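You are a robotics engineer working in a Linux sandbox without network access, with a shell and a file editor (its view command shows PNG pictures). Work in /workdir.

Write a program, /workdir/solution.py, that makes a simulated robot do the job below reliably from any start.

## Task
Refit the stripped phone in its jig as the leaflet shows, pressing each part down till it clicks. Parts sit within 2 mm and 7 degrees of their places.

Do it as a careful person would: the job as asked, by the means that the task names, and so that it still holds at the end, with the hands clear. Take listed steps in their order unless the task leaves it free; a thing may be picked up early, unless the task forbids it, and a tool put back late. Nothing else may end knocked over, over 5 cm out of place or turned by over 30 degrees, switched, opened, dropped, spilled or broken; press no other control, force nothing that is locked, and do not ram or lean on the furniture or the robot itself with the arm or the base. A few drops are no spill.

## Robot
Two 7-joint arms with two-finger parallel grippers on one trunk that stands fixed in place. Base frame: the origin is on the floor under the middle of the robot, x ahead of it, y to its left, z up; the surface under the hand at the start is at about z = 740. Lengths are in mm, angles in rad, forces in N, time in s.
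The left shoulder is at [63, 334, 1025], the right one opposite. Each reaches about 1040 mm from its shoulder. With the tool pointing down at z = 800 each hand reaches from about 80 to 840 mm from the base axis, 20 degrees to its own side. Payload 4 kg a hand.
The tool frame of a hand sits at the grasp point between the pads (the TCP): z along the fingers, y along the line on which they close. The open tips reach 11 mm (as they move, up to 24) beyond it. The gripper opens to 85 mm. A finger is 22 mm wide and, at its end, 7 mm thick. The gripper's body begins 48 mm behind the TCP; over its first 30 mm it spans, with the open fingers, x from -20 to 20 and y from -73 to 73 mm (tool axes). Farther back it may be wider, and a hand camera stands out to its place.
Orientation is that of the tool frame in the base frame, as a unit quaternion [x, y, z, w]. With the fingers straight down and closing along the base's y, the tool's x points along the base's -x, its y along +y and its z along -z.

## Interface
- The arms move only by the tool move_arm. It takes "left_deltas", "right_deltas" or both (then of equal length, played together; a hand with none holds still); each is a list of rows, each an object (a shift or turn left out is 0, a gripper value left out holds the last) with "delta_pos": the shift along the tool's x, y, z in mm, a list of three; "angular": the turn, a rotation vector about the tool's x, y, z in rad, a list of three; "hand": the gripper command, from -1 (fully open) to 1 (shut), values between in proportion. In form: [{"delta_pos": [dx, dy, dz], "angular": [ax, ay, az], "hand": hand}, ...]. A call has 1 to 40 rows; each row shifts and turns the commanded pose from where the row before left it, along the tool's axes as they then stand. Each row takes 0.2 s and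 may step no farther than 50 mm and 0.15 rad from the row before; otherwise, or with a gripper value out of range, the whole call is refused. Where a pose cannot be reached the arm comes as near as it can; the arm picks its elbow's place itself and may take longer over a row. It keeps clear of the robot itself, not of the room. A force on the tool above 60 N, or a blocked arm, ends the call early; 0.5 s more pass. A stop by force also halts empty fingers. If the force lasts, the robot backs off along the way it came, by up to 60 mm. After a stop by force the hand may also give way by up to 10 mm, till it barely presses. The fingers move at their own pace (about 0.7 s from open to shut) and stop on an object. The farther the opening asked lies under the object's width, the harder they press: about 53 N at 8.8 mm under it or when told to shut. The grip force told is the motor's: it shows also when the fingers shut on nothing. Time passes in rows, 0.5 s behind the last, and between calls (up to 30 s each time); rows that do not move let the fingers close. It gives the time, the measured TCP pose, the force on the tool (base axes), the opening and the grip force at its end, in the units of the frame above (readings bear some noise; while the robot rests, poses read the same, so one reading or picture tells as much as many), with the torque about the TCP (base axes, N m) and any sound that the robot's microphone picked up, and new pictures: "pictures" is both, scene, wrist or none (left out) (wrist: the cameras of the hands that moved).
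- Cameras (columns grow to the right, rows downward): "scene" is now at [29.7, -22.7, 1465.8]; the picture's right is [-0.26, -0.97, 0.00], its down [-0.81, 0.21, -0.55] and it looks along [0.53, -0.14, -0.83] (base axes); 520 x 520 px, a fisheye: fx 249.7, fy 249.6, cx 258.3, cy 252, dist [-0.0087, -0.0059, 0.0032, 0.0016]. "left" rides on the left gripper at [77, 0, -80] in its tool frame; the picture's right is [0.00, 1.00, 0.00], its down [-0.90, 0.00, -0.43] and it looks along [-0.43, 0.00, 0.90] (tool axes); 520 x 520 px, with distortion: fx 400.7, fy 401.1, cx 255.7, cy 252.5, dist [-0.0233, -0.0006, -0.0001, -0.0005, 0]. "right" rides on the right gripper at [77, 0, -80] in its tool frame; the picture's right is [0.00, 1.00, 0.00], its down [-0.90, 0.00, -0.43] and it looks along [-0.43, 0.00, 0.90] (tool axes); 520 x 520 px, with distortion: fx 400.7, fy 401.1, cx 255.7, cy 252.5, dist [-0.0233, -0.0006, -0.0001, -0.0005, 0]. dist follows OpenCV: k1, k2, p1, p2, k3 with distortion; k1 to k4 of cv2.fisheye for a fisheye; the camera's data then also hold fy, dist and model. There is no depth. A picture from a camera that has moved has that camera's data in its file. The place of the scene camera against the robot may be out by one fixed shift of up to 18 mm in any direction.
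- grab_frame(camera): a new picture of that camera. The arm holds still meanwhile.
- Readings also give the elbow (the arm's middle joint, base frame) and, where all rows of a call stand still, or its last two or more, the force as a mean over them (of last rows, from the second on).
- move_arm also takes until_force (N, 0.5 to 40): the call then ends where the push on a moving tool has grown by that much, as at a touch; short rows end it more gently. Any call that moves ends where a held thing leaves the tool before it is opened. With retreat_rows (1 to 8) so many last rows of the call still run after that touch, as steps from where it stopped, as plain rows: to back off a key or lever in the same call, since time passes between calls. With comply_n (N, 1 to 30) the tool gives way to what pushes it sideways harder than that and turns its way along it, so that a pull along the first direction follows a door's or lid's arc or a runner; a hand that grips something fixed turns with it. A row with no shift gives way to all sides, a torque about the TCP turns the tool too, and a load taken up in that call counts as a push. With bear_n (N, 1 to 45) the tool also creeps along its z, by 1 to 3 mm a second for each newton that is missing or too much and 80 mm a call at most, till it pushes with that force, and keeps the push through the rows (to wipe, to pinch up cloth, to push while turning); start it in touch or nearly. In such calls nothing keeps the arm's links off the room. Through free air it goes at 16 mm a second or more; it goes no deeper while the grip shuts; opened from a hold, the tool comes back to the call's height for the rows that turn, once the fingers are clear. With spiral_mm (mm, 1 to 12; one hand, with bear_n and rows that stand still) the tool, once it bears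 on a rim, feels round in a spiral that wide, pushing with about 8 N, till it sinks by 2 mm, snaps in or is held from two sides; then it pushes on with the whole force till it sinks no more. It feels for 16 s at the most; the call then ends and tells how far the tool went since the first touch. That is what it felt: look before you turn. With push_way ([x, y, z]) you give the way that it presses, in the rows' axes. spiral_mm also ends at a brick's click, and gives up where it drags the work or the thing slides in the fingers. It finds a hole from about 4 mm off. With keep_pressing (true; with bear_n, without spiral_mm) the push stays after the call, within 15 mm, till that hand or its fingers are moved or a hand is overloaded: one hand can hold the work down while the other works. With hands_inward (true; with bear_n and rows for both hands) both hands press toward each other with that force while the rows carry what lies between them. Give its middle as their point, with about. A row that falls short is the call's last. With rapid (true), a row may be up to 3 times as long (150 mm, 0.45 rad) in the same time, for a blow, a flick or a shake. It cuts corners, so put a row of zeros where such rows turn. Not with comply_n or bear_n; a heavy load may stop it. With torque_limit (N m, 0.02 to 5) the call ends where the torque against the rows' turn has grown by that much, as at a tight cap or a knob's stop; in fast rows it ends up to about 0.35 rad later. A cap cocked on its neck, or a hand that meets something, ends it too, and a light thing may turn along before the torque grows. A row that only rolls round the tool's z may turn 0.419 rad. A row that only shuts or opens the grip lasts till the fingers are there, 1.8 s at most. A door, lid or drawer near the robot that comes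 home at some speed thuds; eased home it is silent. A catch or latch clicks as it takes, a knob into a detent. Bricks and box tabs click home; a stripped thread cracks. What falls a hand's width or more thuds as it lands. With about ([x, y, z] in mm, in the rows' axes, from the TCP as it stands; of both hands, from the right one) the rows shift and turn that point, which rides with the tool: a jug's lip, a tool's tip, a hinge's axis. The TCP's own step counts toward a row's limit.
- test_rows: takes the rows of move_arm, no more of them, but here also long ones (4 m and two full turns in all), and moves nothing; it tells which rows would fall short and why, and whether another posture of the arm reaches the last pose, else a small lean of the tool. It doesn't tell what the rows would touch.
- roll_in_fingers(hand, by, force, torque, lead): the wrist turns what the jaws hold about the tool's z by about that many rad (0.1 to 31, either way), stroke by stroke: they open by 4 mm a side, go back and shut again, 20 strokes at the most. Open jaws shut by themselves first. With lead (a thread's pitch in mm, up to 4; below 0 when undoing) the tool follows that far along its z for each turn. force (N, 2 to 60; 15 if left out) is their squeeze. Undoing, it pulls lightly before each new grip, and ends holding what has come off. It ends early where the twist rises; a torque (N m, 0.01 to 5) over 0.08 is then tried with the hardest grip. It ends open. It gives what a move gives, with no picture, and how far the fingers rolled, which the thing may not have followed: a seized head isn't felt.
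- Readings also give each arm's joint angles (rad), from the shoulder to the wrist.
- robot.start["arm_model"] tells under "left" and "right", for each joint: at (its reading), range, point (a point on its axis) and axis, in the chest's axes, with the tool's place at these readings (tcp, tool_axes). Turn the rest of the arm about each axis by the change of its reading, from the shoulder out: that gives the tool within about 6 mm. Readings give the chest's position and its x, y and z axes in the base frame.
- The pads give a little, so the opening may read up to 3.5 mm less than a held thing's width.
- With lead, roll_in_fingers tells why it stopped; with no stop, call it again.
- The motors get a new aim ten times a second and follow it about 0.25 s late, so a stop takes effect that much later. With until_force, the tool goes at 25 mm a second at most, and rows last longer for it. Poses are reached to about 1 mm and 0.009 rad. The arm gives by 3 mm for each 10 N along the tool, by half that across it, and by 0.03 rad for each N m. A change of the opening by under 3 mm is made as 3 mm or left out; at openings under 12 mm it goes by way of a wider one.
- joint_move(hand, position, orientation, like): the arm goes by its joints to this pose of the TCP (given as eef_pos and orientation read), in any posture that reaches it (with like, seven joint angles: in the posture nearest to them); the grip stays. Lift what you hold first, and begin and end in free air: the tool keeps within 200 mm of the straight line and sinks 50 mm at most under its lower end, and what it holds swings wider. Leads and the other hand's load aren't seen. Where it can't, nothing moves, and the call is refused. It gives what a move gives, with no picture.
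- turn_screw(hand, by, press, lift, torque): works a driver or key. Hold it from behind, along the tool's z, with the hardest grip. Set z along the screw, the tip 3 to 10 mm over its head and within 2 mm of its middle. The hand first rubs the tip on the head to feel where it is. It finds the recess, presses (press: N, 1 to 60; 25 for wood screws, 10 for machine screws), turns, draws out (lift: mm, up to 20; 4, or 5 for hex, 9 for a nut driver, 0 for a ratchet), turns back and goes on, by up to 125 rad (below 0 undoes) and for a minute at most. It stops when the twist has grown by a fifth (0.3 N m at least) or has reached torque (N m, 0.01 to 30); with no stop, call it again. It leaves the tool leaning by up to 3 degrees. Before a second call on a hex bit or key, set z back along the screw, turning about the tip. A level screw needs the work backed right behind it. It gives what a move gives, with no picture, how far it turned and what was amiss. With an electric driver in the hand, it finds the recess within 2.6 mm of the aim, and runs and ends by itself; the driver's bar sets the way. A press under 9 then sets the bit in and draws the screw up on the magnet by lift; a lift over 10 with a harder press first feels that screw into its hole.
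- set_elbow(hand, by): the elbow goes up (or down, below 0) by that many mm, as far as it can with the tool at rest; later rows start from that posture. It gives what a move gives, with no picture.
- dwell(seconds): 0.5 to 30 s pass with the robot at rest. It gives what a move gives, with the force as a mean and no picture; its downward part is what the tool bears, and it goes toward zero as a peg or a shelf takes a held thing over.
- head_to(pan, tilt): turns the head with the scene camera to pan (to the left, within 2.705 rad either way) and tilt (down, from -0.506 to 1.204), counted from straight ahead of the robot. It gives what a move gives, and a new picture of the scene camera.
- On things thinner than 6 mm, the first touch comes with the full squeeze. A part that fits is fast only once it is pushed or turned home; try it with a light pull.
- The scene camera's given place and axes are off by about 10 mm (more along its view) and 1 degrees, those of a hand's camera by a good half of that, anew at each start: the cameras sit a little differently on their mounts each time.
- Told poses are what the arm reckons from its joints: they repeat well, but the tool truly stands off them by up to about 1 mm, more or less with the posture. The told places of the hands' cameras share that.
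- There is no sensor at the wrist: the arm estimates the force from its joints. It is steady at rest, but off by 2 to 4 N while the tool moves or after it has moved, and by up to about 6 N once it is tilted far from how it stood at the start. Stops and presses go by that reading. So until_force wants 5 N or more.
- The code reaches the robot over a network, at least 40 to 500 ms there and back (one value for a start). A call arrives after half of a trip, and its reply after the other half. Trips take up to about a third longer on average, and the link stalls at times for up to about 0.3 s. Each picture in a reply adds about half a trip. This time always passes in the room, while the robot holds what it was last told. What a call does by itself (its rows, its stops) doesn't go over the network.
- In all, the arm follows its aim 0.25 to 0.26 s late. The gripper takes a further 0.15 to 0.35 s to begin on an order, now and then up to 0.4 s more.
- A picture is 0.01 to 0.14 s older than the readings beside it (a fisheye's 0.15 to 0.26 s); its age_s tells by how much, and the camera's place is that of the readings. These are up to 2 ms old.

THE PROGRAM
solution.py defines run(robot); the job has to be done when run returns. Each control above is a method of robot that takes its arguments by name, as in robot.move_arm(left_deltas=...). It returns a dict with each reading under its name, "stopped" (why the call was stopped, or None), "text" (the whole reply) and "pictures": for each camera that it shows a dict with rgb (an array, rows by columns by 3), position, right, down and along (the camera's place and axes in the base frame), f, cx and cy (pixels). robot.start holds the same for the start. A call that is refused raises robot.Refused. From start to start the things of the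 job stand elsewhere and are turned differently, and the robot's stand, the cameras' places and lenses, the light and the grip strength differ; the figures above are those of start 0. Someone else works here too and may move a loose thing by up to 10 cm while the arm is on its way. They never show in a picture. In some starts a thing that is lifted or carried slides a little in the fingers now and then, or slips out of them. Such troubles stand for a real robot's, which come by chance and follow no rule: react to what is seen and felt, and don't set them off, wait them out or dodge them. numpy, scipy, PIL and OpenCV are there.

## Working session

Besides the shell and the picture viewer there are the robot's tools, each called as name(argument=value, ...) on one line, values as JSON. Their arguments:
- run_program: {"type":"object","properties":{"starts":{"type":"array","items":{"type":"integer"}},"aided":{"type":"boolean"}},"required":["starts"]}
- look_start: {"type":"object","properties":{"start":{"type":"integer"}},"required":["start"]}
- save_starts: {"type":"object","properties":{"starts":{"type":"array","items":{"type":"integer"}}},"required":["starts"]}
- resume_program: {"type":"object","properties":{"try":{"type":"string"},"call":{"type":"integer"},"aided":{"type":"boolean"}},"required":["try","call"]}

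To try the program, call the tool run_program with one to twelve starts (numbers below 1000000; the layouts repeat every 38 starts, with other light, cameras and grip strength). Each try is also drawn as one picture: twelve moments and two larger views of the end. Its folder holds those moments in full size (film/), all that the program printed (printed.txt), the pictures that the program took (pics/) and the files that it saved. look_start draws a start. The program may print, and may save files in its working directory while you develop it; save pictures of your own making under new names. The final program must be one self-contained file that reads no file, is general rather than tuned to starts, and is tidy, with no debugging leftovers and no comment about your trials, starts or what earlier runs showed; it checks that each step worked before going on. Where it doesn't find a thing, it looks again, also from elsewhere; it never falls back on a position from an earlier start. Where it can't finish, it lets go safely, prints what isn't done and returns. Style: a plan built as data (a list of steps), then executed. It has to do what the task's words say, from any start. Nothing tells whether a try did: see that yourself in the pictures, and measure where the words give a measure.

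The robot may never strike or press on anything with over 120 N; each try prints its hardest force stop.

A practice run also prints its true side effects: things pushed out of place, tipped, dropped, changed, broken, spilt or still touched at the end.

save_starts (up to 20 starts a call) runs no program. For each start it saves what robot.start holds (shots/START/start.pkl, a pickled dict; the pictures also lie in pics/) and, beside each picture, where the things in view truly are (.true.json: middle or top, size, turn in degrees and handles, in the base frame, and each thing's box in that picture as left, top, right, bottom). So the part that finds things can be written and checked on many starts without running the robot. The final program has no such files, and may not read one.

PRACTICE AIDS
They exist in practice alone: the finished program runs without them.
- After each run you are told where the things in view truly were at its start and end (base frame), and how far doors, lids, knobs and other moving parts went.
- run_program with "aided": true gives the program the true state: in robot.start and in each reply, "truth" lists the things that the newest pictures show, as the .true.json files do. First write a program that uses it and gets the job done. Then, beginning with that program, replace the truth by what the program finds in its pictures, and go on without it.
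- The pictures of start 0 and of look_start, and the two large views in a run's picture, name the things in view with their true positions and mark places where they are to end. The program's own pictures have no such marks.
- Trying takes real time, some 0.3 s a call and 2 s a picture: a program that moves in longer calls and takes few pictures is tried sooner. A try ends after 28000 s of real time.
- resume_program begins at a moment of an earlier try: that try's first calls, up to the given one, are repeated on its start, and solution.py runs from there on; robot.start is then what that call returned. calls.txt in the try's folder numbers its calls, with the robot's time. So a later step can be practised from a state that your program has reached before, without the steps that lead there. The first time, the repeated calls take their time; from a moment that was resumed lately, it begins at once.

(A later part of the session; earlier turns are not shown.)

```bash
cd /workdir; cat dev/t_rest.py | cut -c1-240; cat dev/x_drop.py | cut -c1-240
```

```text
# planner coverage on random resting poses: t_rest.py FIRST COUNT
exec(open('/workdir/dev/t_plan.py').read().split("def work(s)")[0])
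from scipy.optimize import minimize
def resting(b,shape,xy,yaw,over):
    own=np.eye(4) if over is None else shape.tumbled[over][1]
    pts=carry(flat(0,0,0,yaw)@own,shape.solids.skin(1.5)); c=carry(flat(0,0,0,yaw)@own,(0,0,shape.height/2)); 
    r=b.relief(without=[shape]); H=cv2.erode(r.heights,cv2.getStructuringElement(cv2.MORPH_ELLIPSE,(5,5)))
    def z(t):
        p=carry(pose((*xy,0),(*t,0)),pts-c); k=r.cells(p); return (H[k[:,0],k[:,1]]-p[:,2]).max()
    best=min((minimize(lambda t:z(t)+50*max(0,norm(t)-.9),[0,0],method='Nelder-Mead',options=dict(initial_simplex=np.array([[0,0],[.1*a,0],[0,.1*d]]),xatol=.005,fatol=.02)) for a,d in ((1,1),(-1,-1),(1,-1),(-1,1))),key=lambda r:r.fun)
    t=best.x if best.fun<z([0,0])-.15 else np.zeros(2)
    return pose((*xy,z(t)),(*t,0))@pose(-c)@flat(0,0,0,yaw)@own
def case(n):
    g=np.random.default_rng(n); s=int(g.integers(38)); b,T=truth_bench(s); f=Fitter(FakeRobot); f.bench=b; k=int(g.integers(11)); st=PLAN[k]
    for o in PLAN[:k]: del b.loose[o.shape]; b.fitted.append(o)
    where=('home','seat','jig')[n%3]
    xy=b.loose[st.shape][:2,3]+g.normal(0,8,2) if where=='home' else b.seat(st)[:2,3]+g.normal(0,7,2) if where=='seat' else b.phone[:2,3]+g.uniform(-1,1,2)*(70,125)
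    u=g.random(); over=None if u<.7 else 0 if u<.9 else int(g.integers(len(st.shape.tumbled)))
    yaw=g.uniform(-PI,PI) if where!='seat' else -PI/2+g.normal(0,.3)
    b.loose[st.shape]=resting(b,st.shape,xy,yaw,over); return f,st,s,where
def work(n):
    f,st,s,where=case(n); b=f.bench; p=b.loose[st.shape]; t0=time.time(); m=f.choose(st)
    rel=carry(inverse(b.phone),p[:3,3])
    d=f"{n} L{s} {st.name} {where} ({rel[0]:.0f},{rel[1]:.0f},{rel[2]:.0f}) t{math.degrees(tilt_of(p)):.0f} doubt{b.doubt(st.shape,p):.1f} {time.time()-t0:.0f}s: "
    if m is None: return 'none',99,d+'NONE'
    return m.kind,m.cost,d+f"{m.step.name if m.step is not st else ''} {m.kind} {m.cost:.1f} lean {norm(bearing(m.tool)[1]):.2f} "+(f'w{m.grip.width} p{m.opening-m.grip.width:.0f} lay{m.pitch} ->t{math.degrees(tilt_of(pitched(0,m.pitch)@m.h
if __name__=='__main__':
    from multiprocessing import Pool
    import collections
    cv2.setNumThreads(1); C=collections.Counter()
    ns=range(int(sys.argv[1]),int(sys.argv[1])+int(sys.argv[2])) if len(sys.argv)==3 else [int(a) for a in sys.argv[1:]]
    for k,c,l in Pool(2).imap(work,ns):
        C[k]+=1
        if k in ('none','look') or c>float(os.environ.get('C',11)): print(l,flush=True)
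    print(C)
# experiment: drop, flip or misplace some parts on purpose, to practise the recovery
import random
def _plan(robot):
    g=random.Random(int(robot.start['pictures']['scene']['rgb'].sum())); names=[s.name for s in PLAN]; g.shuffle(names)
    return g,dict(zip(names,['drop','drop','flip','off']))
_transfer=Fitter.transfer
def _t(f,move):
    mode=G['modes'].pop(move.step.name,None) if move.kind=='seat' else None
    if not mode: return _transfer(f,move)
    g,arm,b,st=G['g'],move.arm,f.bench,move.step; say('TRICK',mode,st.name)
    if mode=='flip':
        place=b.loose[st.shape]; r=b.relief(without=[st.shape])
        o=[(c+effort(arm,t),Move(0,'aside',st,arm,t,op,gr,h,1.25)) for bold in (False,True) for c,t,op,gr,h in grasps(st,place,r,(-0.65,),bold) if gr.length>5]
        o=[x for x in o if x[0]<99]
        if o: return _transfer(f,min(o,key=lambda x:x[0])[1])
    held=f.pick(move); f.heard=len(f.sounds); del b.loose[st.shape]; f.rise(arm)
    goal=raised(b.seat(st),PROUD)@inverse(held)
    if mode=='off':
        a=g.uniform(-PI,PI); goal=pose((2.5*math.cos(a),2.5*math.sin(a),0))@goal
        f.travel(arm,f.over(arm,goal)); arm.feel(6,raised(goal,-5))
    else:
        back=(arm.aim-goal)[:3,3]*(1,1,0); d=g.choice([g.uniform(0,25),g.uniform(25,90),g.uniform(25,90),norm(back)-g.uniform(0,10)])
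        f.travel(arm,f.over(arm,pose(back/norm(back)*min(d,norm(back)))@(goal if d<100 else flat(*goal[:3,3])@flat(*-arm.aim[:3,3])@arm.aim)))
    arm.grip(move.grip.width+5); b.release(st.shape,arm.tool@held); f.load=f.load[:0]; f.rise(arm); f.made.append(move)
Fitter.transfer=_t
_fit=Fitter.fit
def _f(f,step):
    try: _fit(f,step)
    except Unfinished as e:
        print('GAVE UP',e)
        if step.name in ('main board','charging board') or f.bench.over_phone(f.bench.loose.get(step.shape,np.eye(4))): raise
Fitter.fit=_f
MOST_MOVES=14
_run2=run
def run(robot):
    G['g'],G['modes']=_plan(robot); print(G['modes']); _run2(robot)
```

```bash
cd /workdir; grep -n "elbow" dev/src/*.py
```

```text
 12 parallel starts need <=250MB RSS each (machine 4GB; run 027 OOM). /tmp/mon.txt = background memory monitor
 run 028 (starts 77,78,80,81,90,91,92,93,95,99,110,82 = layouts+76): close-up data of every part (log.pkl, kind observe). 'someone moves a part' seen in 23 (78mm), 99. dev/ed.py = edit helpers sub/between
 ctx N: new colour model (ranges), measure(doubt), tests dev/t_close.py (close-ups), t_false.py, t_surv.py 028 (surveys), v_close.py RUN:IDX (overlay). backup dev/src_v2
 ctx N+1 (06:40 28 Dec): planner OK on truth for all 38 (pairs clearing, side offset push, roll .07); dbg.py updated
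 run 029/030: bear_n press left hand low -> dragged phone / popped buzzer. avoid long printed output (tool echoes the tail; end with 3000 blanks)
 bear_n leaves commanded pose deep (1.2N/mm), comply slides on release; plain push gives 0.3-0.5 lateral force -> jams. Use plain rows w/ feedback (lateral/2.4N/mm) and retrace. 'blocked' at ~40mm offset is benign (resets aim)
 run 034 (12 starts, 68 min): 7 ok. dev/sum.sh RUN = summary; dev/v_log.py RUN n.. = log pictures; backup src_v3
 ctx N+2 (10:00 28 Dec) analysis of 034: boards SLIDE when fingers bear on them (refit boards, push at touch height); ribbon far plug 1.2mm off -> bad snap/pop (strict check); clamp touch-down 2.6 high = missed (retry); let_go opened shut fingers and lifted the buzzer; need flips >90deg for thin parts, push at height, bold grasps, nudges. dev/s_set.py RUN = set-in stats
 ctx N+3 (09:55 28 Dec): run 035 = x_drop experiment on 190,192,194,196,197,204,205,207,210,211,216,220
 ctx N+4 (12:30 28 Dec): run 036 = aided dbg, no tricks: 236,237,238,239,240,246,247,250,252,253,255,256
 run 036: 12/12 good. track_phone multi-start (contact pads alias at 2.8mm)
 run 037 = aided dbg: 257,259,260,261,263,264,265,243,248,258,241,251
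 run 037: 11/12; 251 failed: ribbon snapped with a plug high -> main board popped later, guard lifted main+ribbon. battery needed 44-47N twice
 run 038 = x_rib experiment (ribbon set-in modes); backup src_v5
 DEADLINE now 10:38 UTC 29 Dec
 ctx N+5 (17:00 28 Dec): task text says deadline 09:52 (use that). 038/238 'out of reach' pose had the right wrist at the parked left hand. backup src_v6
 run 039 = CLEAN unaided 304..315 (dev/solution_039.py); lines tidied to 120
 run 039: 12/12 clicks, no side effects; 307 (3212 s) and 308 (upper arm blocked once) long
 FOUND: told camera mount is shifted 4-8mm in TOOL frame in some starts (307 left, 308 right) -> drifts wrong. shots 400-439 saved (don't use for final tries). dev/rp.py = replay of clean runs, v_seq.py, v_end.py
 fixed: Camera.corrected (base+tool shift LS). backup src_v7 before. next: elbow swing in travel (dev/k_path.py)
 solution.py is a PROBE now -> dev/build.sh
dev/src/30_arm.py:4:POSTURE = [0.4, 0.3, 0.4, 1.9, 0, 0.8, 0]     # joint angles with the elbow up and a little inward
dev/src/30_arm.py:52:        """Whether the arm gets to a pose with its elbow up and in, its wrist well bent and clear of the other arm."""
dev/src/30_arm.py:55:        elbow_out = self.sign * (0.46 * (self.shoulder[1] - side) + 0.26 * (tool[1, 3] - side) + 28 * roll) - 35
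dev/src/30_arm.py:56:        if not (250 < distance < 728 and abs(roll) < 2.75 and self.sign * side < 150 and elbow_out < 90):
dev/src/30_arm.py:65:        """Whether the elbow has crept sideways, as it does in the course of many moves."""
```

```bash
cd /workdir; cat dev/src/30_arm.py
```

```text
# ---------------------------------------------------------------- the arms

UPPER_ARM, FOREARM, WRIST = 421.0, 314.0, (0, 0, -310)
POSTURE = [0.4, 0.3, 0.4, 1.9, 0, 0.8, 0]     # joint angles with the elbow up and a little inward
STIFFNESS = (3.0, 3.0, 1.3)     # the force for each mm by which the aim lies beyond a tool that bears on something


class Trouble(Exception):
    """A step that did not go as it should."""


def pointing(yaw, lean=(0, 0), at=(0, 0, 0)):
    """The tool with its fingers down, turned about the vertical and then leant about a level axis."""
    return pose(at, (*lean, 0)) @ flat(0, 0, 0, yaw) @ np.diag([-1.0, 1.0, -1.0, 1.0])


def bearing(tool):
    """The yaw and the lean that 'pointing' needs to give this tool."""
    slant = max(math.hypot(*tool[:2, 2]), 1e-9)
    lean = np.array([tool[1, 2], -tool[0, 2]]) * math.atan2(slant, -tool[2, 2]) / slant
    return math.atan2(tool[1, 0] + tool[0, 1], tool[0, 0] - tool[1, 1]) + PI, lean


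class Arm:
    def __init__(self, robot, side, sounds):
        self.robot, self.side, self.sign = robot, side, 1 if side == "right" else -1
        self.shoulder = np.add(robot.start["chest position"], (60, -330 * self.sign, 0))
        self.camera, self.sounds = Camera(), sounds
        self.read(robot.start)
        self.aim = self.tool
        self.picture(robot.start)     # shows the camera how its told place is off with the wrist turned the other way

    def read(self, reply):
        turn = Rotation.from_quat(reply[self.side + "_orientation"]).as_rotvec()
        self.tool = pose(reply[self.side + "_eef_pos"], turn)
        self.opening, self.squeeze = reply[self.side + "_opening"], reply[self.side + "_grip_force"]
        self.joints, self.force = reply[self.side + "_joint angles"], np.array(reply[self.side + "_contact_force"])
        self.listen(reply)

    def listen(self, reply):
        for line in reply["text"].splitlines():
            if line.startswith("heard:"):
                self.sounds += [sound for sound in line[6:].replace(",", " ").split() if sound in ("snap", "pop")]

    def wrist(self, tool):
        """How far the wrist stands from the shoulder, in which direction, and how far it has to roll."""
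        offset = carry(tool, WRIST) - self.shoulder
        azimuth = math.atan2(offset[1], offset[0])
        return norm(offset), azimuth, wrap(bearing(tool)[0] - azimuth - PI)

    def reaches(self, tool):
        """Whether the arm gets to a pose with its elbow up and in, its wrist well bent and clear of the other arm."""
        distance, azimuth, roll = self.wrist(tool)
        _, side, height = carry(tool, WRIST)
        elbow_out = self.sign * (0.46 * (self.shoulder[1] - side) + 0.26 * (tool[1, 3] - side) + 28 * roll) - 35
        if not (250 < distance < 728 and abs(roll) < 2.75 and self.sign * side < 150 and elbow_out < 90):
            return False
        rise = math.asin((height - self.shoulder[2]) / distance)
        forearm = rise - math.acos((FOREARM ** 2 + distance ** 2 - UPPER_ARM ** 2) / (2 * FOREARM * distance))
        fingers = math.atan2(tool[2, 2], tool[0, 2] * math.cos(azimuth) + tool[1, 2] * math.sin(azimuth))
        return 0.25 < forearm - fingers < 1.9

    @property
    def strayed(self):
        """Whether the elbow has crept sideways, as it does in the course of many moves."""
        return not 0.05 < self.joints[2] + 0.2 * self.sign * self.wrist(self.tool)[2] < 0.9

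    def path(self, start, goal, step=45.0):
        """Poses on the straight way between two poses; the wrist rolls within its range."""
        ends = [np.r_[tool[:3, 3], sum(self.wrist(tool)[1:]) + PI, bearing(tool)[1]] for tool in (start, goal)]
        change = ends[1] - ends[0]
        count = max(1, math.ceil(norm(change[:3]) / step), math.ceil(norm(change[3:]) / 0.13))
        return [pointing(p[3], p[4:], p[:3]) for p in np.linspace(*ends, count + 1)[1:]]

    def rows(self, goals, step):
        """The rows that take the aim through the poses in turn."""
        rows = []
        for goal in goals:
            for waypoint in self.path(self.aim, goal, step):
                change, self.aim = inverse(self.aim) @ waypoint, waypoint
                rows.append({"delta_pos": change[:3, 3].tolist(), "angular": turn_of(change).tolist()})
        return rows

    def play(self, rows, **guard):
        """Run the rows; gives why they ended early, if they did."""
        for first in range(0, len(rows), 40):
            reply = self.robot.move_arm(**{self.side + "_deltas": rows[first:first + 40]}, **guard)
            self.read(reply)
            if reply["stopped"] or "out of reach" in reply["text"]:
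                self.aim = self.tool
                return reply["stopped"] or "out of reach"
        return None

    def move(self, goal, step=45.0):
        """Go to a pose through free air."""
        stop = self.play(self.rows([goal], step) + [{}] * 2)
        if stop:
            raise Trouble(f"the {self.side} arm: {stop}")
        miss = inverse(self.aim) @ self.tool
        self.aim = self.aim @ pose(0.4 * miss[:3, 3], 0.4 * turn_of(miss))

    def settle(self, goal, within=(0.5, 0.5, 1.5)):
        """Go to a pose, and anew from a little higher while the arm comes to rest too far from it."""
        for attempt in range(4):
            if attempt or norm((self.aim - goal)[:3, 3]) < 3:
                self.move(raised(goal, 4))
            self.move(goal, step=15)
            if (abs(self.tool - goal)[:3, 3] < within).all():
                break

    def feel(self, force, *goals, step=1.6):
        """Go slowly through the poses till the push has grown by the force; gives whether it did."""
        return bool(self.play(self.rows(goals, step), until_force=force))

    def bear(self, force):
        """Push straight down with about this force; the aim also yields sideways, as a slanting push jams a part."""
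        shift = (self.force - force * UP) / STIFFNESS
        inward = (self.shoulder - self.aim[:3, 3]) * (1, 1, 0)
        self.play(self.rows([pose(shift - 0.15 * shift[2] * inward / norm(inward)) @ self.aim], 4) + [{}] * 3)

    def grip(self, opening):
        self.play([{"hand": float(np.clip(1 - opening / 42.5, -1, 1))}])
        self.play([{}] * 2)

    @property
    def rest(self):
        return pointing(PI, at=self.shoulder + (340, 0, -55))

    def swing(self, goal):
        """Go to a pose high over the table by the joints, which restores the arm's posture."""
        place, turn = goal[:3, 3].tolist(), Rotation.from_matrix(goal[:3, :3]).as_quat().tolist()
        try:
            self.read(self.robot.joint_move(hand=self.side, position=place, orientation=turn, like=POSTURE))
            self.aim = goal
        except self.robot.Refused:
            self.move(goal)

    def look(self):
        reply = self.robot.grab_frame(camera=self.side)
        self.listen(reply)
        return self.picture(reply)

    def picture(self, reply):
        data = reply["pictures"][self.side]
        position = self.camera.corrected(data["position"], self.tool)
        return Picture({**data, "position": position}, self.camera, self.opening)


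def viewing(eye, forward=0.0):
    """The tool pose that has its camera at the eye, looking down and by an angle forward."""
    return pose(eye, (0, -forward, 0)) @ flat(0, 0, 0, PI / 2) @ np.diag([-1.0, 1.0, -1.0, 1.0]) @ inverse(CAMERA_MOUNT)
```

```bash
cd /workdir; cat dev/t_plan.py; cat dev/src/17_plan.py
```

```text
exec(open('/workdir/dev/sl.py').read())
import os
NAME={v:k for k,v in SH.items()}
class FakeRobot:
    start={'chest position':[0,0,1024.7],'text':'','pictures':pickle.load(open('/workdir/shots/0/start.pkl','rb'))['pictures']}
    for k in ('left','right'): start.update({k+'_eef_pos':[400,330 if k=='left' else -330,970],k+'_orientation':[1,0,0,0],k+'_opening':85,k+'_grip_force':0,k+'_contact_force':[0,0,0],k+'_joint angles':[0,0,.4,0,0,0,0]})
def truth_bench(s):
    L,c,T=survey_log(s); b=Bench(flat(*T['stripped phone']['centre'][:2],760,-PI/2))
    b.stands={SH[n]:tpose(T[n]) for n in ('grey module board','beige module board')}; b.stands[LEAFLET]=tpose(T['refit leaflet'])@pose((0,-96.5,0))
    b.room=Boxes([(0,-900,b.table),(1200,900,1000)]); b.loose={st.shape:tpose(T[NAME[st.shape]]) for st in PLAN}; return b,T
def work(s):
    b,T=truth_bench(s); f=Fitter(FakeRobot); f.bench=b; o=[]; t0=time.time()
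    for st in PLAN:
        if T[NAME[st.shape]]['tilt']<3:
            m=f.choose(st)
            if m is None: o.append(f'{st.name}: NONE')
            elif m.kind!='seat' or m.cost>3.5: o.append(f'{st.name[:8]}: {m.step.name if m.step is not st else ""} {m.kind} {m.arm.side[0]} {m.cost:.1f} lean {norm(bearing(m.tool)[1]):.2f} '+(f'p{m.opening-m.grip.width:.0f}' if m.grip else '' if m.shift is None else str(m.shift[:2].round())))
        m=cheapest(pressing_moves(b,f.arms,st,st.presses[0]))
        if m is None or m.cost>1.6 or os.environ.get('PR'): o.append(f'PRESS {st.name[:8]} '+('NONE' if m is None else f'{m.cost:.1f} {norm(bearing(m.tool)[1]):.2f} {carry(inverse(b.seat(st))@m.tool,(0,0,24))[:2].round(1)}'))
        del b.loose[st.shape]; b.fitted.append(st)
    return f'{s} {time.time()-t0:.0f}s '+' | '.join(o)
if __name__=='__main__':
    from multiprocessing import Pool
    cv2.setNumThreads(1)
    for l in Pool(2).imap(work,[int(a) for a in sys.argv[1:]] or range(38)): print(l)
# ---------------------------------------------------------------- the plan

# Two opposite faces to hold a part by: turned about its z from closing along its y, they lie 'width' apart,
# are 'length' long about 'middle' and span the heights 'low' to 'high'.
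Grip = namedtuple("Grip", "turn middle length width low high")
# Where to press, in the part's frame, and how far the fingers stand apart for it.
Press = namedtuple("Press", "x y opening")
# The seat is where the part's foot ends, in the phone's frame; 'drop' is from how high it may be let go there,
# and 'play' is how far off it may lie for a press to take it home.  A part is set down 'by touch' unless a mere
# touch could snap it in askew.
Step = namedtuple("Step", "name shape seat grips presses drop play by_touch",
                  defaults=[[Press(0, 0, 0)], 1.2, 1.5, True])

PLAN = [
    Step("small camera", SMALL_CAMERA, (-43, 22, 0), [Grip(0, 0, 11.8, 11.8, 0, 4.8)]),
    Step("large camera", LARGE_CAMERA, (-60, 22, 0), [Grip(0, 0, 14.5, 14.5, 0, 5.6)]),
    Step("buzzer", BUZZER, (60, 3, 0), [Grip(0, 0, 17.8, 8.8, 0, 4.8), Grip(PI / 2, 0, 8.8, 17.8, 0, 4.8)]),
    Step("earpiece", EARPIECE, (-70.5, -13, 0), [Grip(0, 0, 6.9, 17.8, 0, 4.8), Grip(PI / 2, 0, 17.8, 6.9, 0, 4.8)]),
    Step("main board", MAIN_BOARD, (-45.5, -15, 0), [Grip(0, -8.7, 16.8, 34.5, 0.3, 4.3)],
         presses=[Press(-3.5, 0, 0)]),
    Step("camera clamp", CLAMP, (-52.2, 22, 2.3), [Grip(0, 0, 33.7, 17.4, 0, 5.2), Grip(PI / 2, 0, 4.5, 47.2, 0, 5.2)],
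         presses=[Press(0, 0, 8)]),
    Step("speaker", SPEAKER, (60, 21.5, 0), [Grip(PI / 2, 0, 19.8, 23.8, 0, 5.4), Grip(0, 0, 23.8, 19.8, 0, 5.4)]),
    Step("charging board", CHARGING_BOARD, (60, -19, 0), [Grip(0, 7.2, 10.9, 25.4, 0.4, 4.2)],
         presses=[Press(4, 0, 0)], drop=3.8),
    Step("battery", BATTERY, (9, 0, 0), [Grip(0, 0, 63.3, 53.6, 0, 5), Grip(PI / 2, 0, 53.6, 63.3, 0, 5)],
         presses=[Press(0, 0, 0), Press(18, 0, 0), Press(-18, 0, 0)], play=1.8),
    Step("ribbon", RIBBON, (10, -19, 1.6), [Grip(0, -44.1, 6.8, 11.8, -0.5, 4.4)],
         drop=2.5, play=0.75, by_touch=False),
    Step("plug guard", PLUG_GUARD, (-34.2, -19, 1.9), [Grip(0, 0, 11, 18.5, 0, 5.2), Grip(PI / 2, 0, 18.5, 11, 0, 5.2)],
         drop=2.5),
]
# Parts that are easy to tell, or may lie over others, are looked for first.
SEARCH_ORDER = [RIBBON, BATTERY, MAIN_BOARD, CLAMP, SPEAKER, CHARGING_BOARD, LARGE_CAMERA, SMALL_CAMERA, EARPIECE,
                BUZZER, PLUG_GUARD]

PROUD = 1.1       # how far a part that is set in stands above its seat till it is pressed
CLEAR = 14.0      # the height over the phone's floor at which the hand and its load travel
STAGE = np.array([510.0, 0.0])     # parts are laid down as near to this place as may be: both arms reach it well
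PRESS_FORCES = (18, 24, 30, 35, 40, 44, 47)
MOST_MOVES, MOST_SEARCHES = 30, 4     # for one part
```

```bash
cd /workdir; cat dev/src/40_moves.py
```

```text
# ---------------------------------------------------------------- choosing moves

# A move begins with the tool at a pose and the fingers at an opening.  Its kind is "seat" or "aside" (take the part,
# which then is 'held' so in the tool, and put it in its pocket or, at that 'pitch', on the mat), "drag" or "push"
# (slide it by the 'shift' with shut fingers on it or behind it), "press" or "look".
Move = namedtuple("Move", "cost kind step arm tool opening grip held pitch shift", defaults=[None] * 4)

PITCHES = (0, 0.1, 0.2, 0.35, 0.5, 0.65, 0.8, -0.1, -0.2, -0.35, -0.5, -0.65)     # above 0 the camera swings up
STEEP_PITCHES = (1.0, 1.25, -0.8, -1.05)     # only for laying a part down so that it turns over
COMPASS = np.arange(24) * PI / 12


@lru_cache(maxsize=None)
def pitched(yaw, pitch):
    return pointing(yaw) @ pose(turn=(0, pitch, 0))


def finger_ends(opening, pitch, inset):
    """Takes a frame at the fingers' ends, near their lower corner if they are pitched, to the tool's."""
    return pose(((11 - inset) * np.clip(pitch / 0.2, -1, 1), 0, -tip_depth(opening)))


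def grasps(step, place, relief, pitches, bold):
    """All ways (cost, tool, opening, grip, held) to take a part with the hand clear; bold ones get little of it."""
    for turn, grip in product(range(step.shape.symmetry), step.grips):
        part = place @ flat(0, 0, 0, turn * 2 * PI / step.shape.symmetry)
        frame = part @ flat(grip.middle, 0, (grip.low + grip.high) / 2, grip.turn)
        spread = np.mgrid[-0.475:0.5:0.05, -0.5:0.6, -0.475:0.5:0.05].transpose(2, 1, 3, 0).reshape(2, -1, 3)
        faces = carry(frame, spread * (grip.length, grip.width, grip.high - grip.low))
        slope, yaw = math.asin(np.clip(frame[2, 1], -1, 1)), math.atan2(frame[1, 1], frame[0, 1]) - PI / 2
        if abs(slope) > 0.6:
            continue
        depth = tip_depth(grip.width)
        tips = [[(x, y * grip.width, depth) for x in (-11, 11)] for y in (-0.5, 0.5)]
        enough = min(30.0, grip.length * (grip.high - grip.low - 2.1))
        plays, margin, least = ((6, 3), 0.2, 2.0) if bold else ((9, 5), 0.6, min(8.0, 0.6 * enough))
        rolls = (0, 0.07, -0.07) if grip.width < 13 and len(pitches) > 1 else (0,)
        rolls = (0, slope / 2, slope) if abs(slope) > 0.07 else rolls
        for roll, flip, pitch, slide in product(rolls, (0, PI), pitches, (0, -3, 3, -6, 6, -10, 10, -14, 14)):
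            level = flat(*frame[:3, 3], yaw)
            tool = level @ pose((slide, 0, 0), (roll, 0, 0)) @ pitched(flip, pitch) @ finger_ends(grip.width, pitch, 4)
            lows = np.sort(faces[..., 2].min(1)) + margin
            tool = raised(tool, (lows - np.sort(carry(tool, tips)[..., 2].min(1))).min())
            squared = level @ pose(turn=(roll - slope, 0, 0)) @ inverse(level) @ part
            for play in plays:
                clear = raised(tool, max(0, relief.lift(carry(tool, hand_skin(grip.width, play))) + margin))
                x, _, z = carry(inverse(clear), faces).T
                area = ((abs(x) < 10) & (z < depth - 1.3)).mean(0).min() * grip.length * (grip.high - grip.low)
                if area > least:
                    cost = 3 * abs(pitch) + 6 * abs(roll - slope) + 0.08 * abs(slide) + 0.15 * (9 - play)
                    cost += 0.6 * (grip.width < 8) + 1.5 * (grip.length < 5) + 3 * max(0, 1 - area / enough)
                    yield cost + bold * (3 + 6 / area), clear, grip.width + play, grip, inverse(clear) @ squared


@lru_cache(maxsize=None)
def hand_bottom(opening, pitch):
    """The height of the hand's lowest point, counted from the TCP."""
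    return carry(pitched(0, pitch), hand_skin(opening, 0))[:, 2].min()


def laying(shape, grip, held, overturned):
    """The pitch at which to lay a held part down so that it comes to lie flat or, if overturned, at least on its side.

    Gives what speaks against it, and the pitch."""
    falls_back = PI / 2 + math.atan2(shape.height, shape.size[int(grip.turn != 0)]) - 0.2
    options = []
    for pitch in PITCHES + STEEP_PITCHES:
        place = pitched(0, pitch) @ held
        heights, tilt = carry(place, shape.solids.vertices)[..., 2], tilt_of(place)
        cost = 2 * abs(tilt - 1.2) + 14 * (tilt > falls_back) if overturned else 6 * tilt + 0.1 * np.ptp(heights)
        options.append((cost + abs(pitch) + 0.25 * max(0, heights.min() - hand_bottom(grip.width, pitch)), pitch))
    return min(options)


def effort(arm, tool):
    """The cost of getting the arm to a pose: infinite out of reach."""
    if not (arm.reaches(tool) and arm.reaches(raised(tool, 35))):
        return math.inf
    distance, _, roll = arm.wrist(tool)
    return max(0, distance - 660) / 80 + 3 * max(0, abs(roll) - 2.1) ** 2 + max(0, 330 - distance) / 80


def detour(arm, tool):
    """A small cost that keeps the choice with the arm and the posture of the last look."""
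    return 0.4 * (norm(arm.aim[:3, 3] - tool[:3, 3]) > 150) + 0.4 * min(1, 3 * norm(turn_of(inverse(arm.aim) @ tool)))


def taking_moves(bench, arms, step, place, relief, pitches=PITCHES, bold=False):
    """The possible moves that take a part from that place to its seat or, dearer, lay it down nearer and flatter."""
    for cost, tool, opening, grip, held in grasps(step, place, relief, pitches, bold):
        costs = {arm: cost + effort(arm, tool) for arm in arms}
        if min(costs.values()) == math.inf:
            continue
        at_seat = raised(bench.seat(step), PROUD) @ inverse(held)
        drop = relief.lift(carry(at_seat, hand_skin(grip.width, 4))) + 0.3
        swing = abs(wrap(yaw_of(tool @ held) - yaw_of(bench.phone)))
        righting, pitch = laying(step.shape, grip, held, tilt_of(place) > 2.2)
        for arm, cost in costs.items():
            move = Move(cost + detour(arm, tool), "aside", step, arm, tool, opening, grip, held, pitch)
            yield move._replace(cost=move.cost + 4 + righting)
            if tilt_of(place) < 0.07 and drop < step.drop and grip.length > 5 and not bold:
                seating = effort(arm, at_seat) + 0.5 * max(drop, 0) + 0.3 * swing
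                yield move._replace(kind="seat", cost=move.cost + seating)


def free_ways(bench, shape, place):
    """Level directions, each with how far a part can go in it before it meets anything new."""
    things, body = bench.supports + bench.others(shape), carry(place, shape.solids.skin(3))
    body[:, 2] = np.maximum(body[:, 2] + 0.5, body[:, 2].min() + 1.5)
    for angle in COMPASS:
        way, met = np.array([math.cos(angle), math.sin(angle), 0]), math.inf
        for length in range(0, 170, 5):
            moved = body + length * way
            before, met = met, sum(other.solids.hold(carry(inverse(frame), moved)).sum() for other, frame in things)
            if met > before:
                break
        yield way, length - 5


def slides(bench, arms, step, place, ends):
    """The possible moves that shift a part to one of the ends (cost, shift), with shut fingers on it or behind it."""
    shape, skin = step.shape, hand_skin(0, 0)
    own, relief = Relief([(shape, place)], -math.inf), bench.relief(without=[shape])
    floor = carry(place, shape.solids.vertices)[..., 2].min()
    level = floor + 1.4 * bench.over_phone(place)     # the phone's floor has low ribs
    top = carry(place, (step.grips[0].middle, 0, shape.height * (tilt_of(place) < 1.2)))

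    def track(tool, shift):
        """How far the hand has to rise to be clear of other things all along the shift."""
        shares = np.linspace(0, 1, int(norm(shift) / 8) + 2)
        return max(relief.lift(carry(pose(share * shift) @ tool, skin)) for share in shares)

    for yaw, pitch in product(COMPASS, PITCHES[:7]) if ends else []:
        ends_at = pitched(yaw, pitch) @ finger_ends(0, 4 * pitch, 0)
        on_top = raised(pose(top) @ ends_at, own.lift(carry(pose(top) @ ends_at, skin)))
        for cost, shift in ends if any(arm.reaches(on_top) for arm in arms) else []:
            way, heading, ways = shift / norm(shift), math.atan2(shift[1], shift[0]), []
            if floor < bench.table + 1 and track(on_top, shift) < -2.5:
                leaning = abs(math.sin(tilt_of(place))) > 0.07
                ways.append((0.5 + leaning + 3 * (shape is RIBBON), "drag", on_top, shift))
            for side in (0, -4, 4) if abs(wrap(yaw - heading, PI / 2)) < 0.1 else []:
                behind = (pose(carry(flat(*top[:2], level + 1, heading), (-back, side, 0))) @ ends_at
                          for back in range(8, 150, 2))
                tool = pose(-2 * way) @ next((tool for tool in behind if own.lift(carry(tool, skin)) < 0), on_top)
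                rise = max(0, track(tool, shift + 4 * way) + 1)
                bite = max(own.lift(carry(pose(length * way + rise * UP) @ tool, skin)) for length in (6, 12))
                if bite > 1.8 and relief.lift(carry(tool, skin)) < rise and (rise < 1 or norm(shift) < 35):
                    ways.append((0.05 * abs(side) + 2 / bite, "push", raised(tool, rise), shift + 4 * way))
            for (extra, kind, tool, stroke), arm in product(ways, arms):
                reach = max(effort(arm, tool), effort(arm, pose(stroke) @ tool))
                yield Move(cost + extra + reach + detour(arm, tool) + pitch, kind, step, arm, tool, 35, shift=stroke)


def sliding_moves(bench, arms, step, limit):
    """The possible moves, cheaper than the limit, that slide a part into the open, where it is easy to take."""
    shape, relief = step.shape, bench.relief(without=[step.shape])
    place = lying = raised(bench.loose[shape], -bench.gap(shape, bench.loose[shape]))
    floor, things, ends = carry(place, shape.solids.vertices)[..., 2].min(), bench.supports + bench.others(shape), []
    if 0.07 < tilt_of(place) < 1.2:
        lying = flat(*place[:2, 3], floor, yaw_of(place))
    staged = pose((*(STAGE - place[:2, 3]), 0)) @ lying
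    ideal = cost_of(taking_moves(bench, arms, step, staged, Relief([], floor), (0,)))
    for way, free in free_ways(bench, shape, place) if ideal + 3 < limit else []:
        for length in (length for length in (15, 30, 50, 75, 100, 130, 160) if length <= free):
            end = pose(length * way) @ lying
            if abs(bench.underlay(shape, end, things, product((-4, 4), repeat=2))[1] - floor).max() < 1:
                cost = cost_of(taking_moves(bench, arms, step, end, relief, (0,)))
                if cost + 3 < limit:
                    ends.append((2.5 + cost + length / 80, length * way))
                if cost < ideal + 0.5:
                    break
    return slides(bench, arms, step, place, sorted(ends, key=lambda end: end[0])[:12])


def nudging_moves(bench, arms, step, cost):
    """The possible moves that shift a part a little, best downhill and into the open, to make it lie otherwise."""
    place = bench.loose[step.shape]
    downhill = max((side * axis for side in (-1, 1) for axis in place[:3, :3].T), key=lambda axis: axis[2])
    return slides(bench, arms, step, place, [(cost + 1 - downhill @ way - min(free, 30) / 60, 10 * way)
                                             for way, free in free_ways(bench, step.shape, place) if free >= 5])


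def clearing_moves(bench, arms, step, tried):
    """The possible moves that lay a part's neighbour aside; dear ones unless the part can then be taken."""
    place = bench.loose[step.shape]
    for other in PLAN:
        where = bench.loose.get(other.shape)
        room = math.inf if other is step or where is None else norm((where - place)[:2, 3]) - other.shape.size.max() / 2
        if room < 50:
            cleared = bench.relief(without=[step.shape, other.shape])
            then = cost_of(taking_moves(bench, arms, step, place, cleared), tried)
            extra = then - 1.5 if then < math.inf or room > 30 else 5 + room / 10
            for move in taking_moves(bench, arms, other, where, bench.relief(without=[other.shape])):
                if move.kind == "aside":
                    yield move._replace(cost=move.cost + extra)


def pressing_moves(bench, arms, step, press):
    """The possible ways to put the fingers' ends on a part that lies at its seat, and on nothing beside it."""
    spot = bench.seat(step) @ flat(press.x, press.y, step.shape.height, step.grips[0].turn)
    relief, skin = bench.relief(without=[step.shape]), hand_skin(press.opening, 0)
    for arm, flip, pitch, slide in product(arms, (0, PI), PITCHES, (0, -3.5, 3.5)):
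        tool = spot @ pose((slide, 0, 0)) @ pitched(flip, pitch) @ finger_ends(press.opening, 4 * pitch, 0)
        cost = effort(arm, tool) + detour(arm, tool) + 8 * abs(pitch) + abs(slide) * (0.3 if pitch else 0.03)
        cost += 3 * max(0, relief.lift(carry(tool, skin)))
        yield Move(cost, "press", step, arm, raised(tool, PROUD), step.grips[0].width + 9)


def looking_moves(bench, arms, step):
    """The possible poses from which to look at a part for which there is no other move yet."""
    place, relief = bench.loose[step.shape], bench.relief()
    for arm, yaw, pitch, up in product(arms, COMPASS[::2], PITCHES[:7], (30, 60)):
        tool = pose(place[:3, 3] + up * UP) @ pitched(yaw, pitch) @ finger_ends(45, 0, 0)
        if relief.lift(carry(tool, hand_skin(45, 0))) < -3:
            yield Move(effort(arm, tool) + detour(arm, tool) + pitch + up / 100, "look", step, arm, tool, 45)


def akin(one, other):
    """Whether two moves do the same sort of thing to the same part at about the same place."""
    same = one.step is other.step and (one.kind == other.kind or bool(one.grip and other.grip))
    return same and norm((one.tool - other.tool)[:3, 3]) < 30


def alike(one, other):
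    """Whether two moves put the same arm to the same part in about the same posture."""
    change = inverse(one.tool) @ other.tool
    return one.step is other.step and one.arm is other.arm and norm(change[:3, 3]) < 25 and norm(turn_of(change)) < 0.3


def cheapest(moves, tried=()):
    """The best of the moves; those akin to one that has been tried count as dearer, the more so in its posture."""
    best = None
    for move in sorted((move for move in moves if move.cost < math.inf), key=lambda move: move.cost):
        if best is None or move.cost < best.cost:
            cost = move.cost + sum(1.5 + alike(move, old) for old in tried if akin(move, old))
            best = move._replace(cost=cost) if best is None or cost < best.cost else best
    return best


def cost_of(moves, tried=()):
    best = cheapest(moves, tried)
    return best.cost if best else math.inf
```

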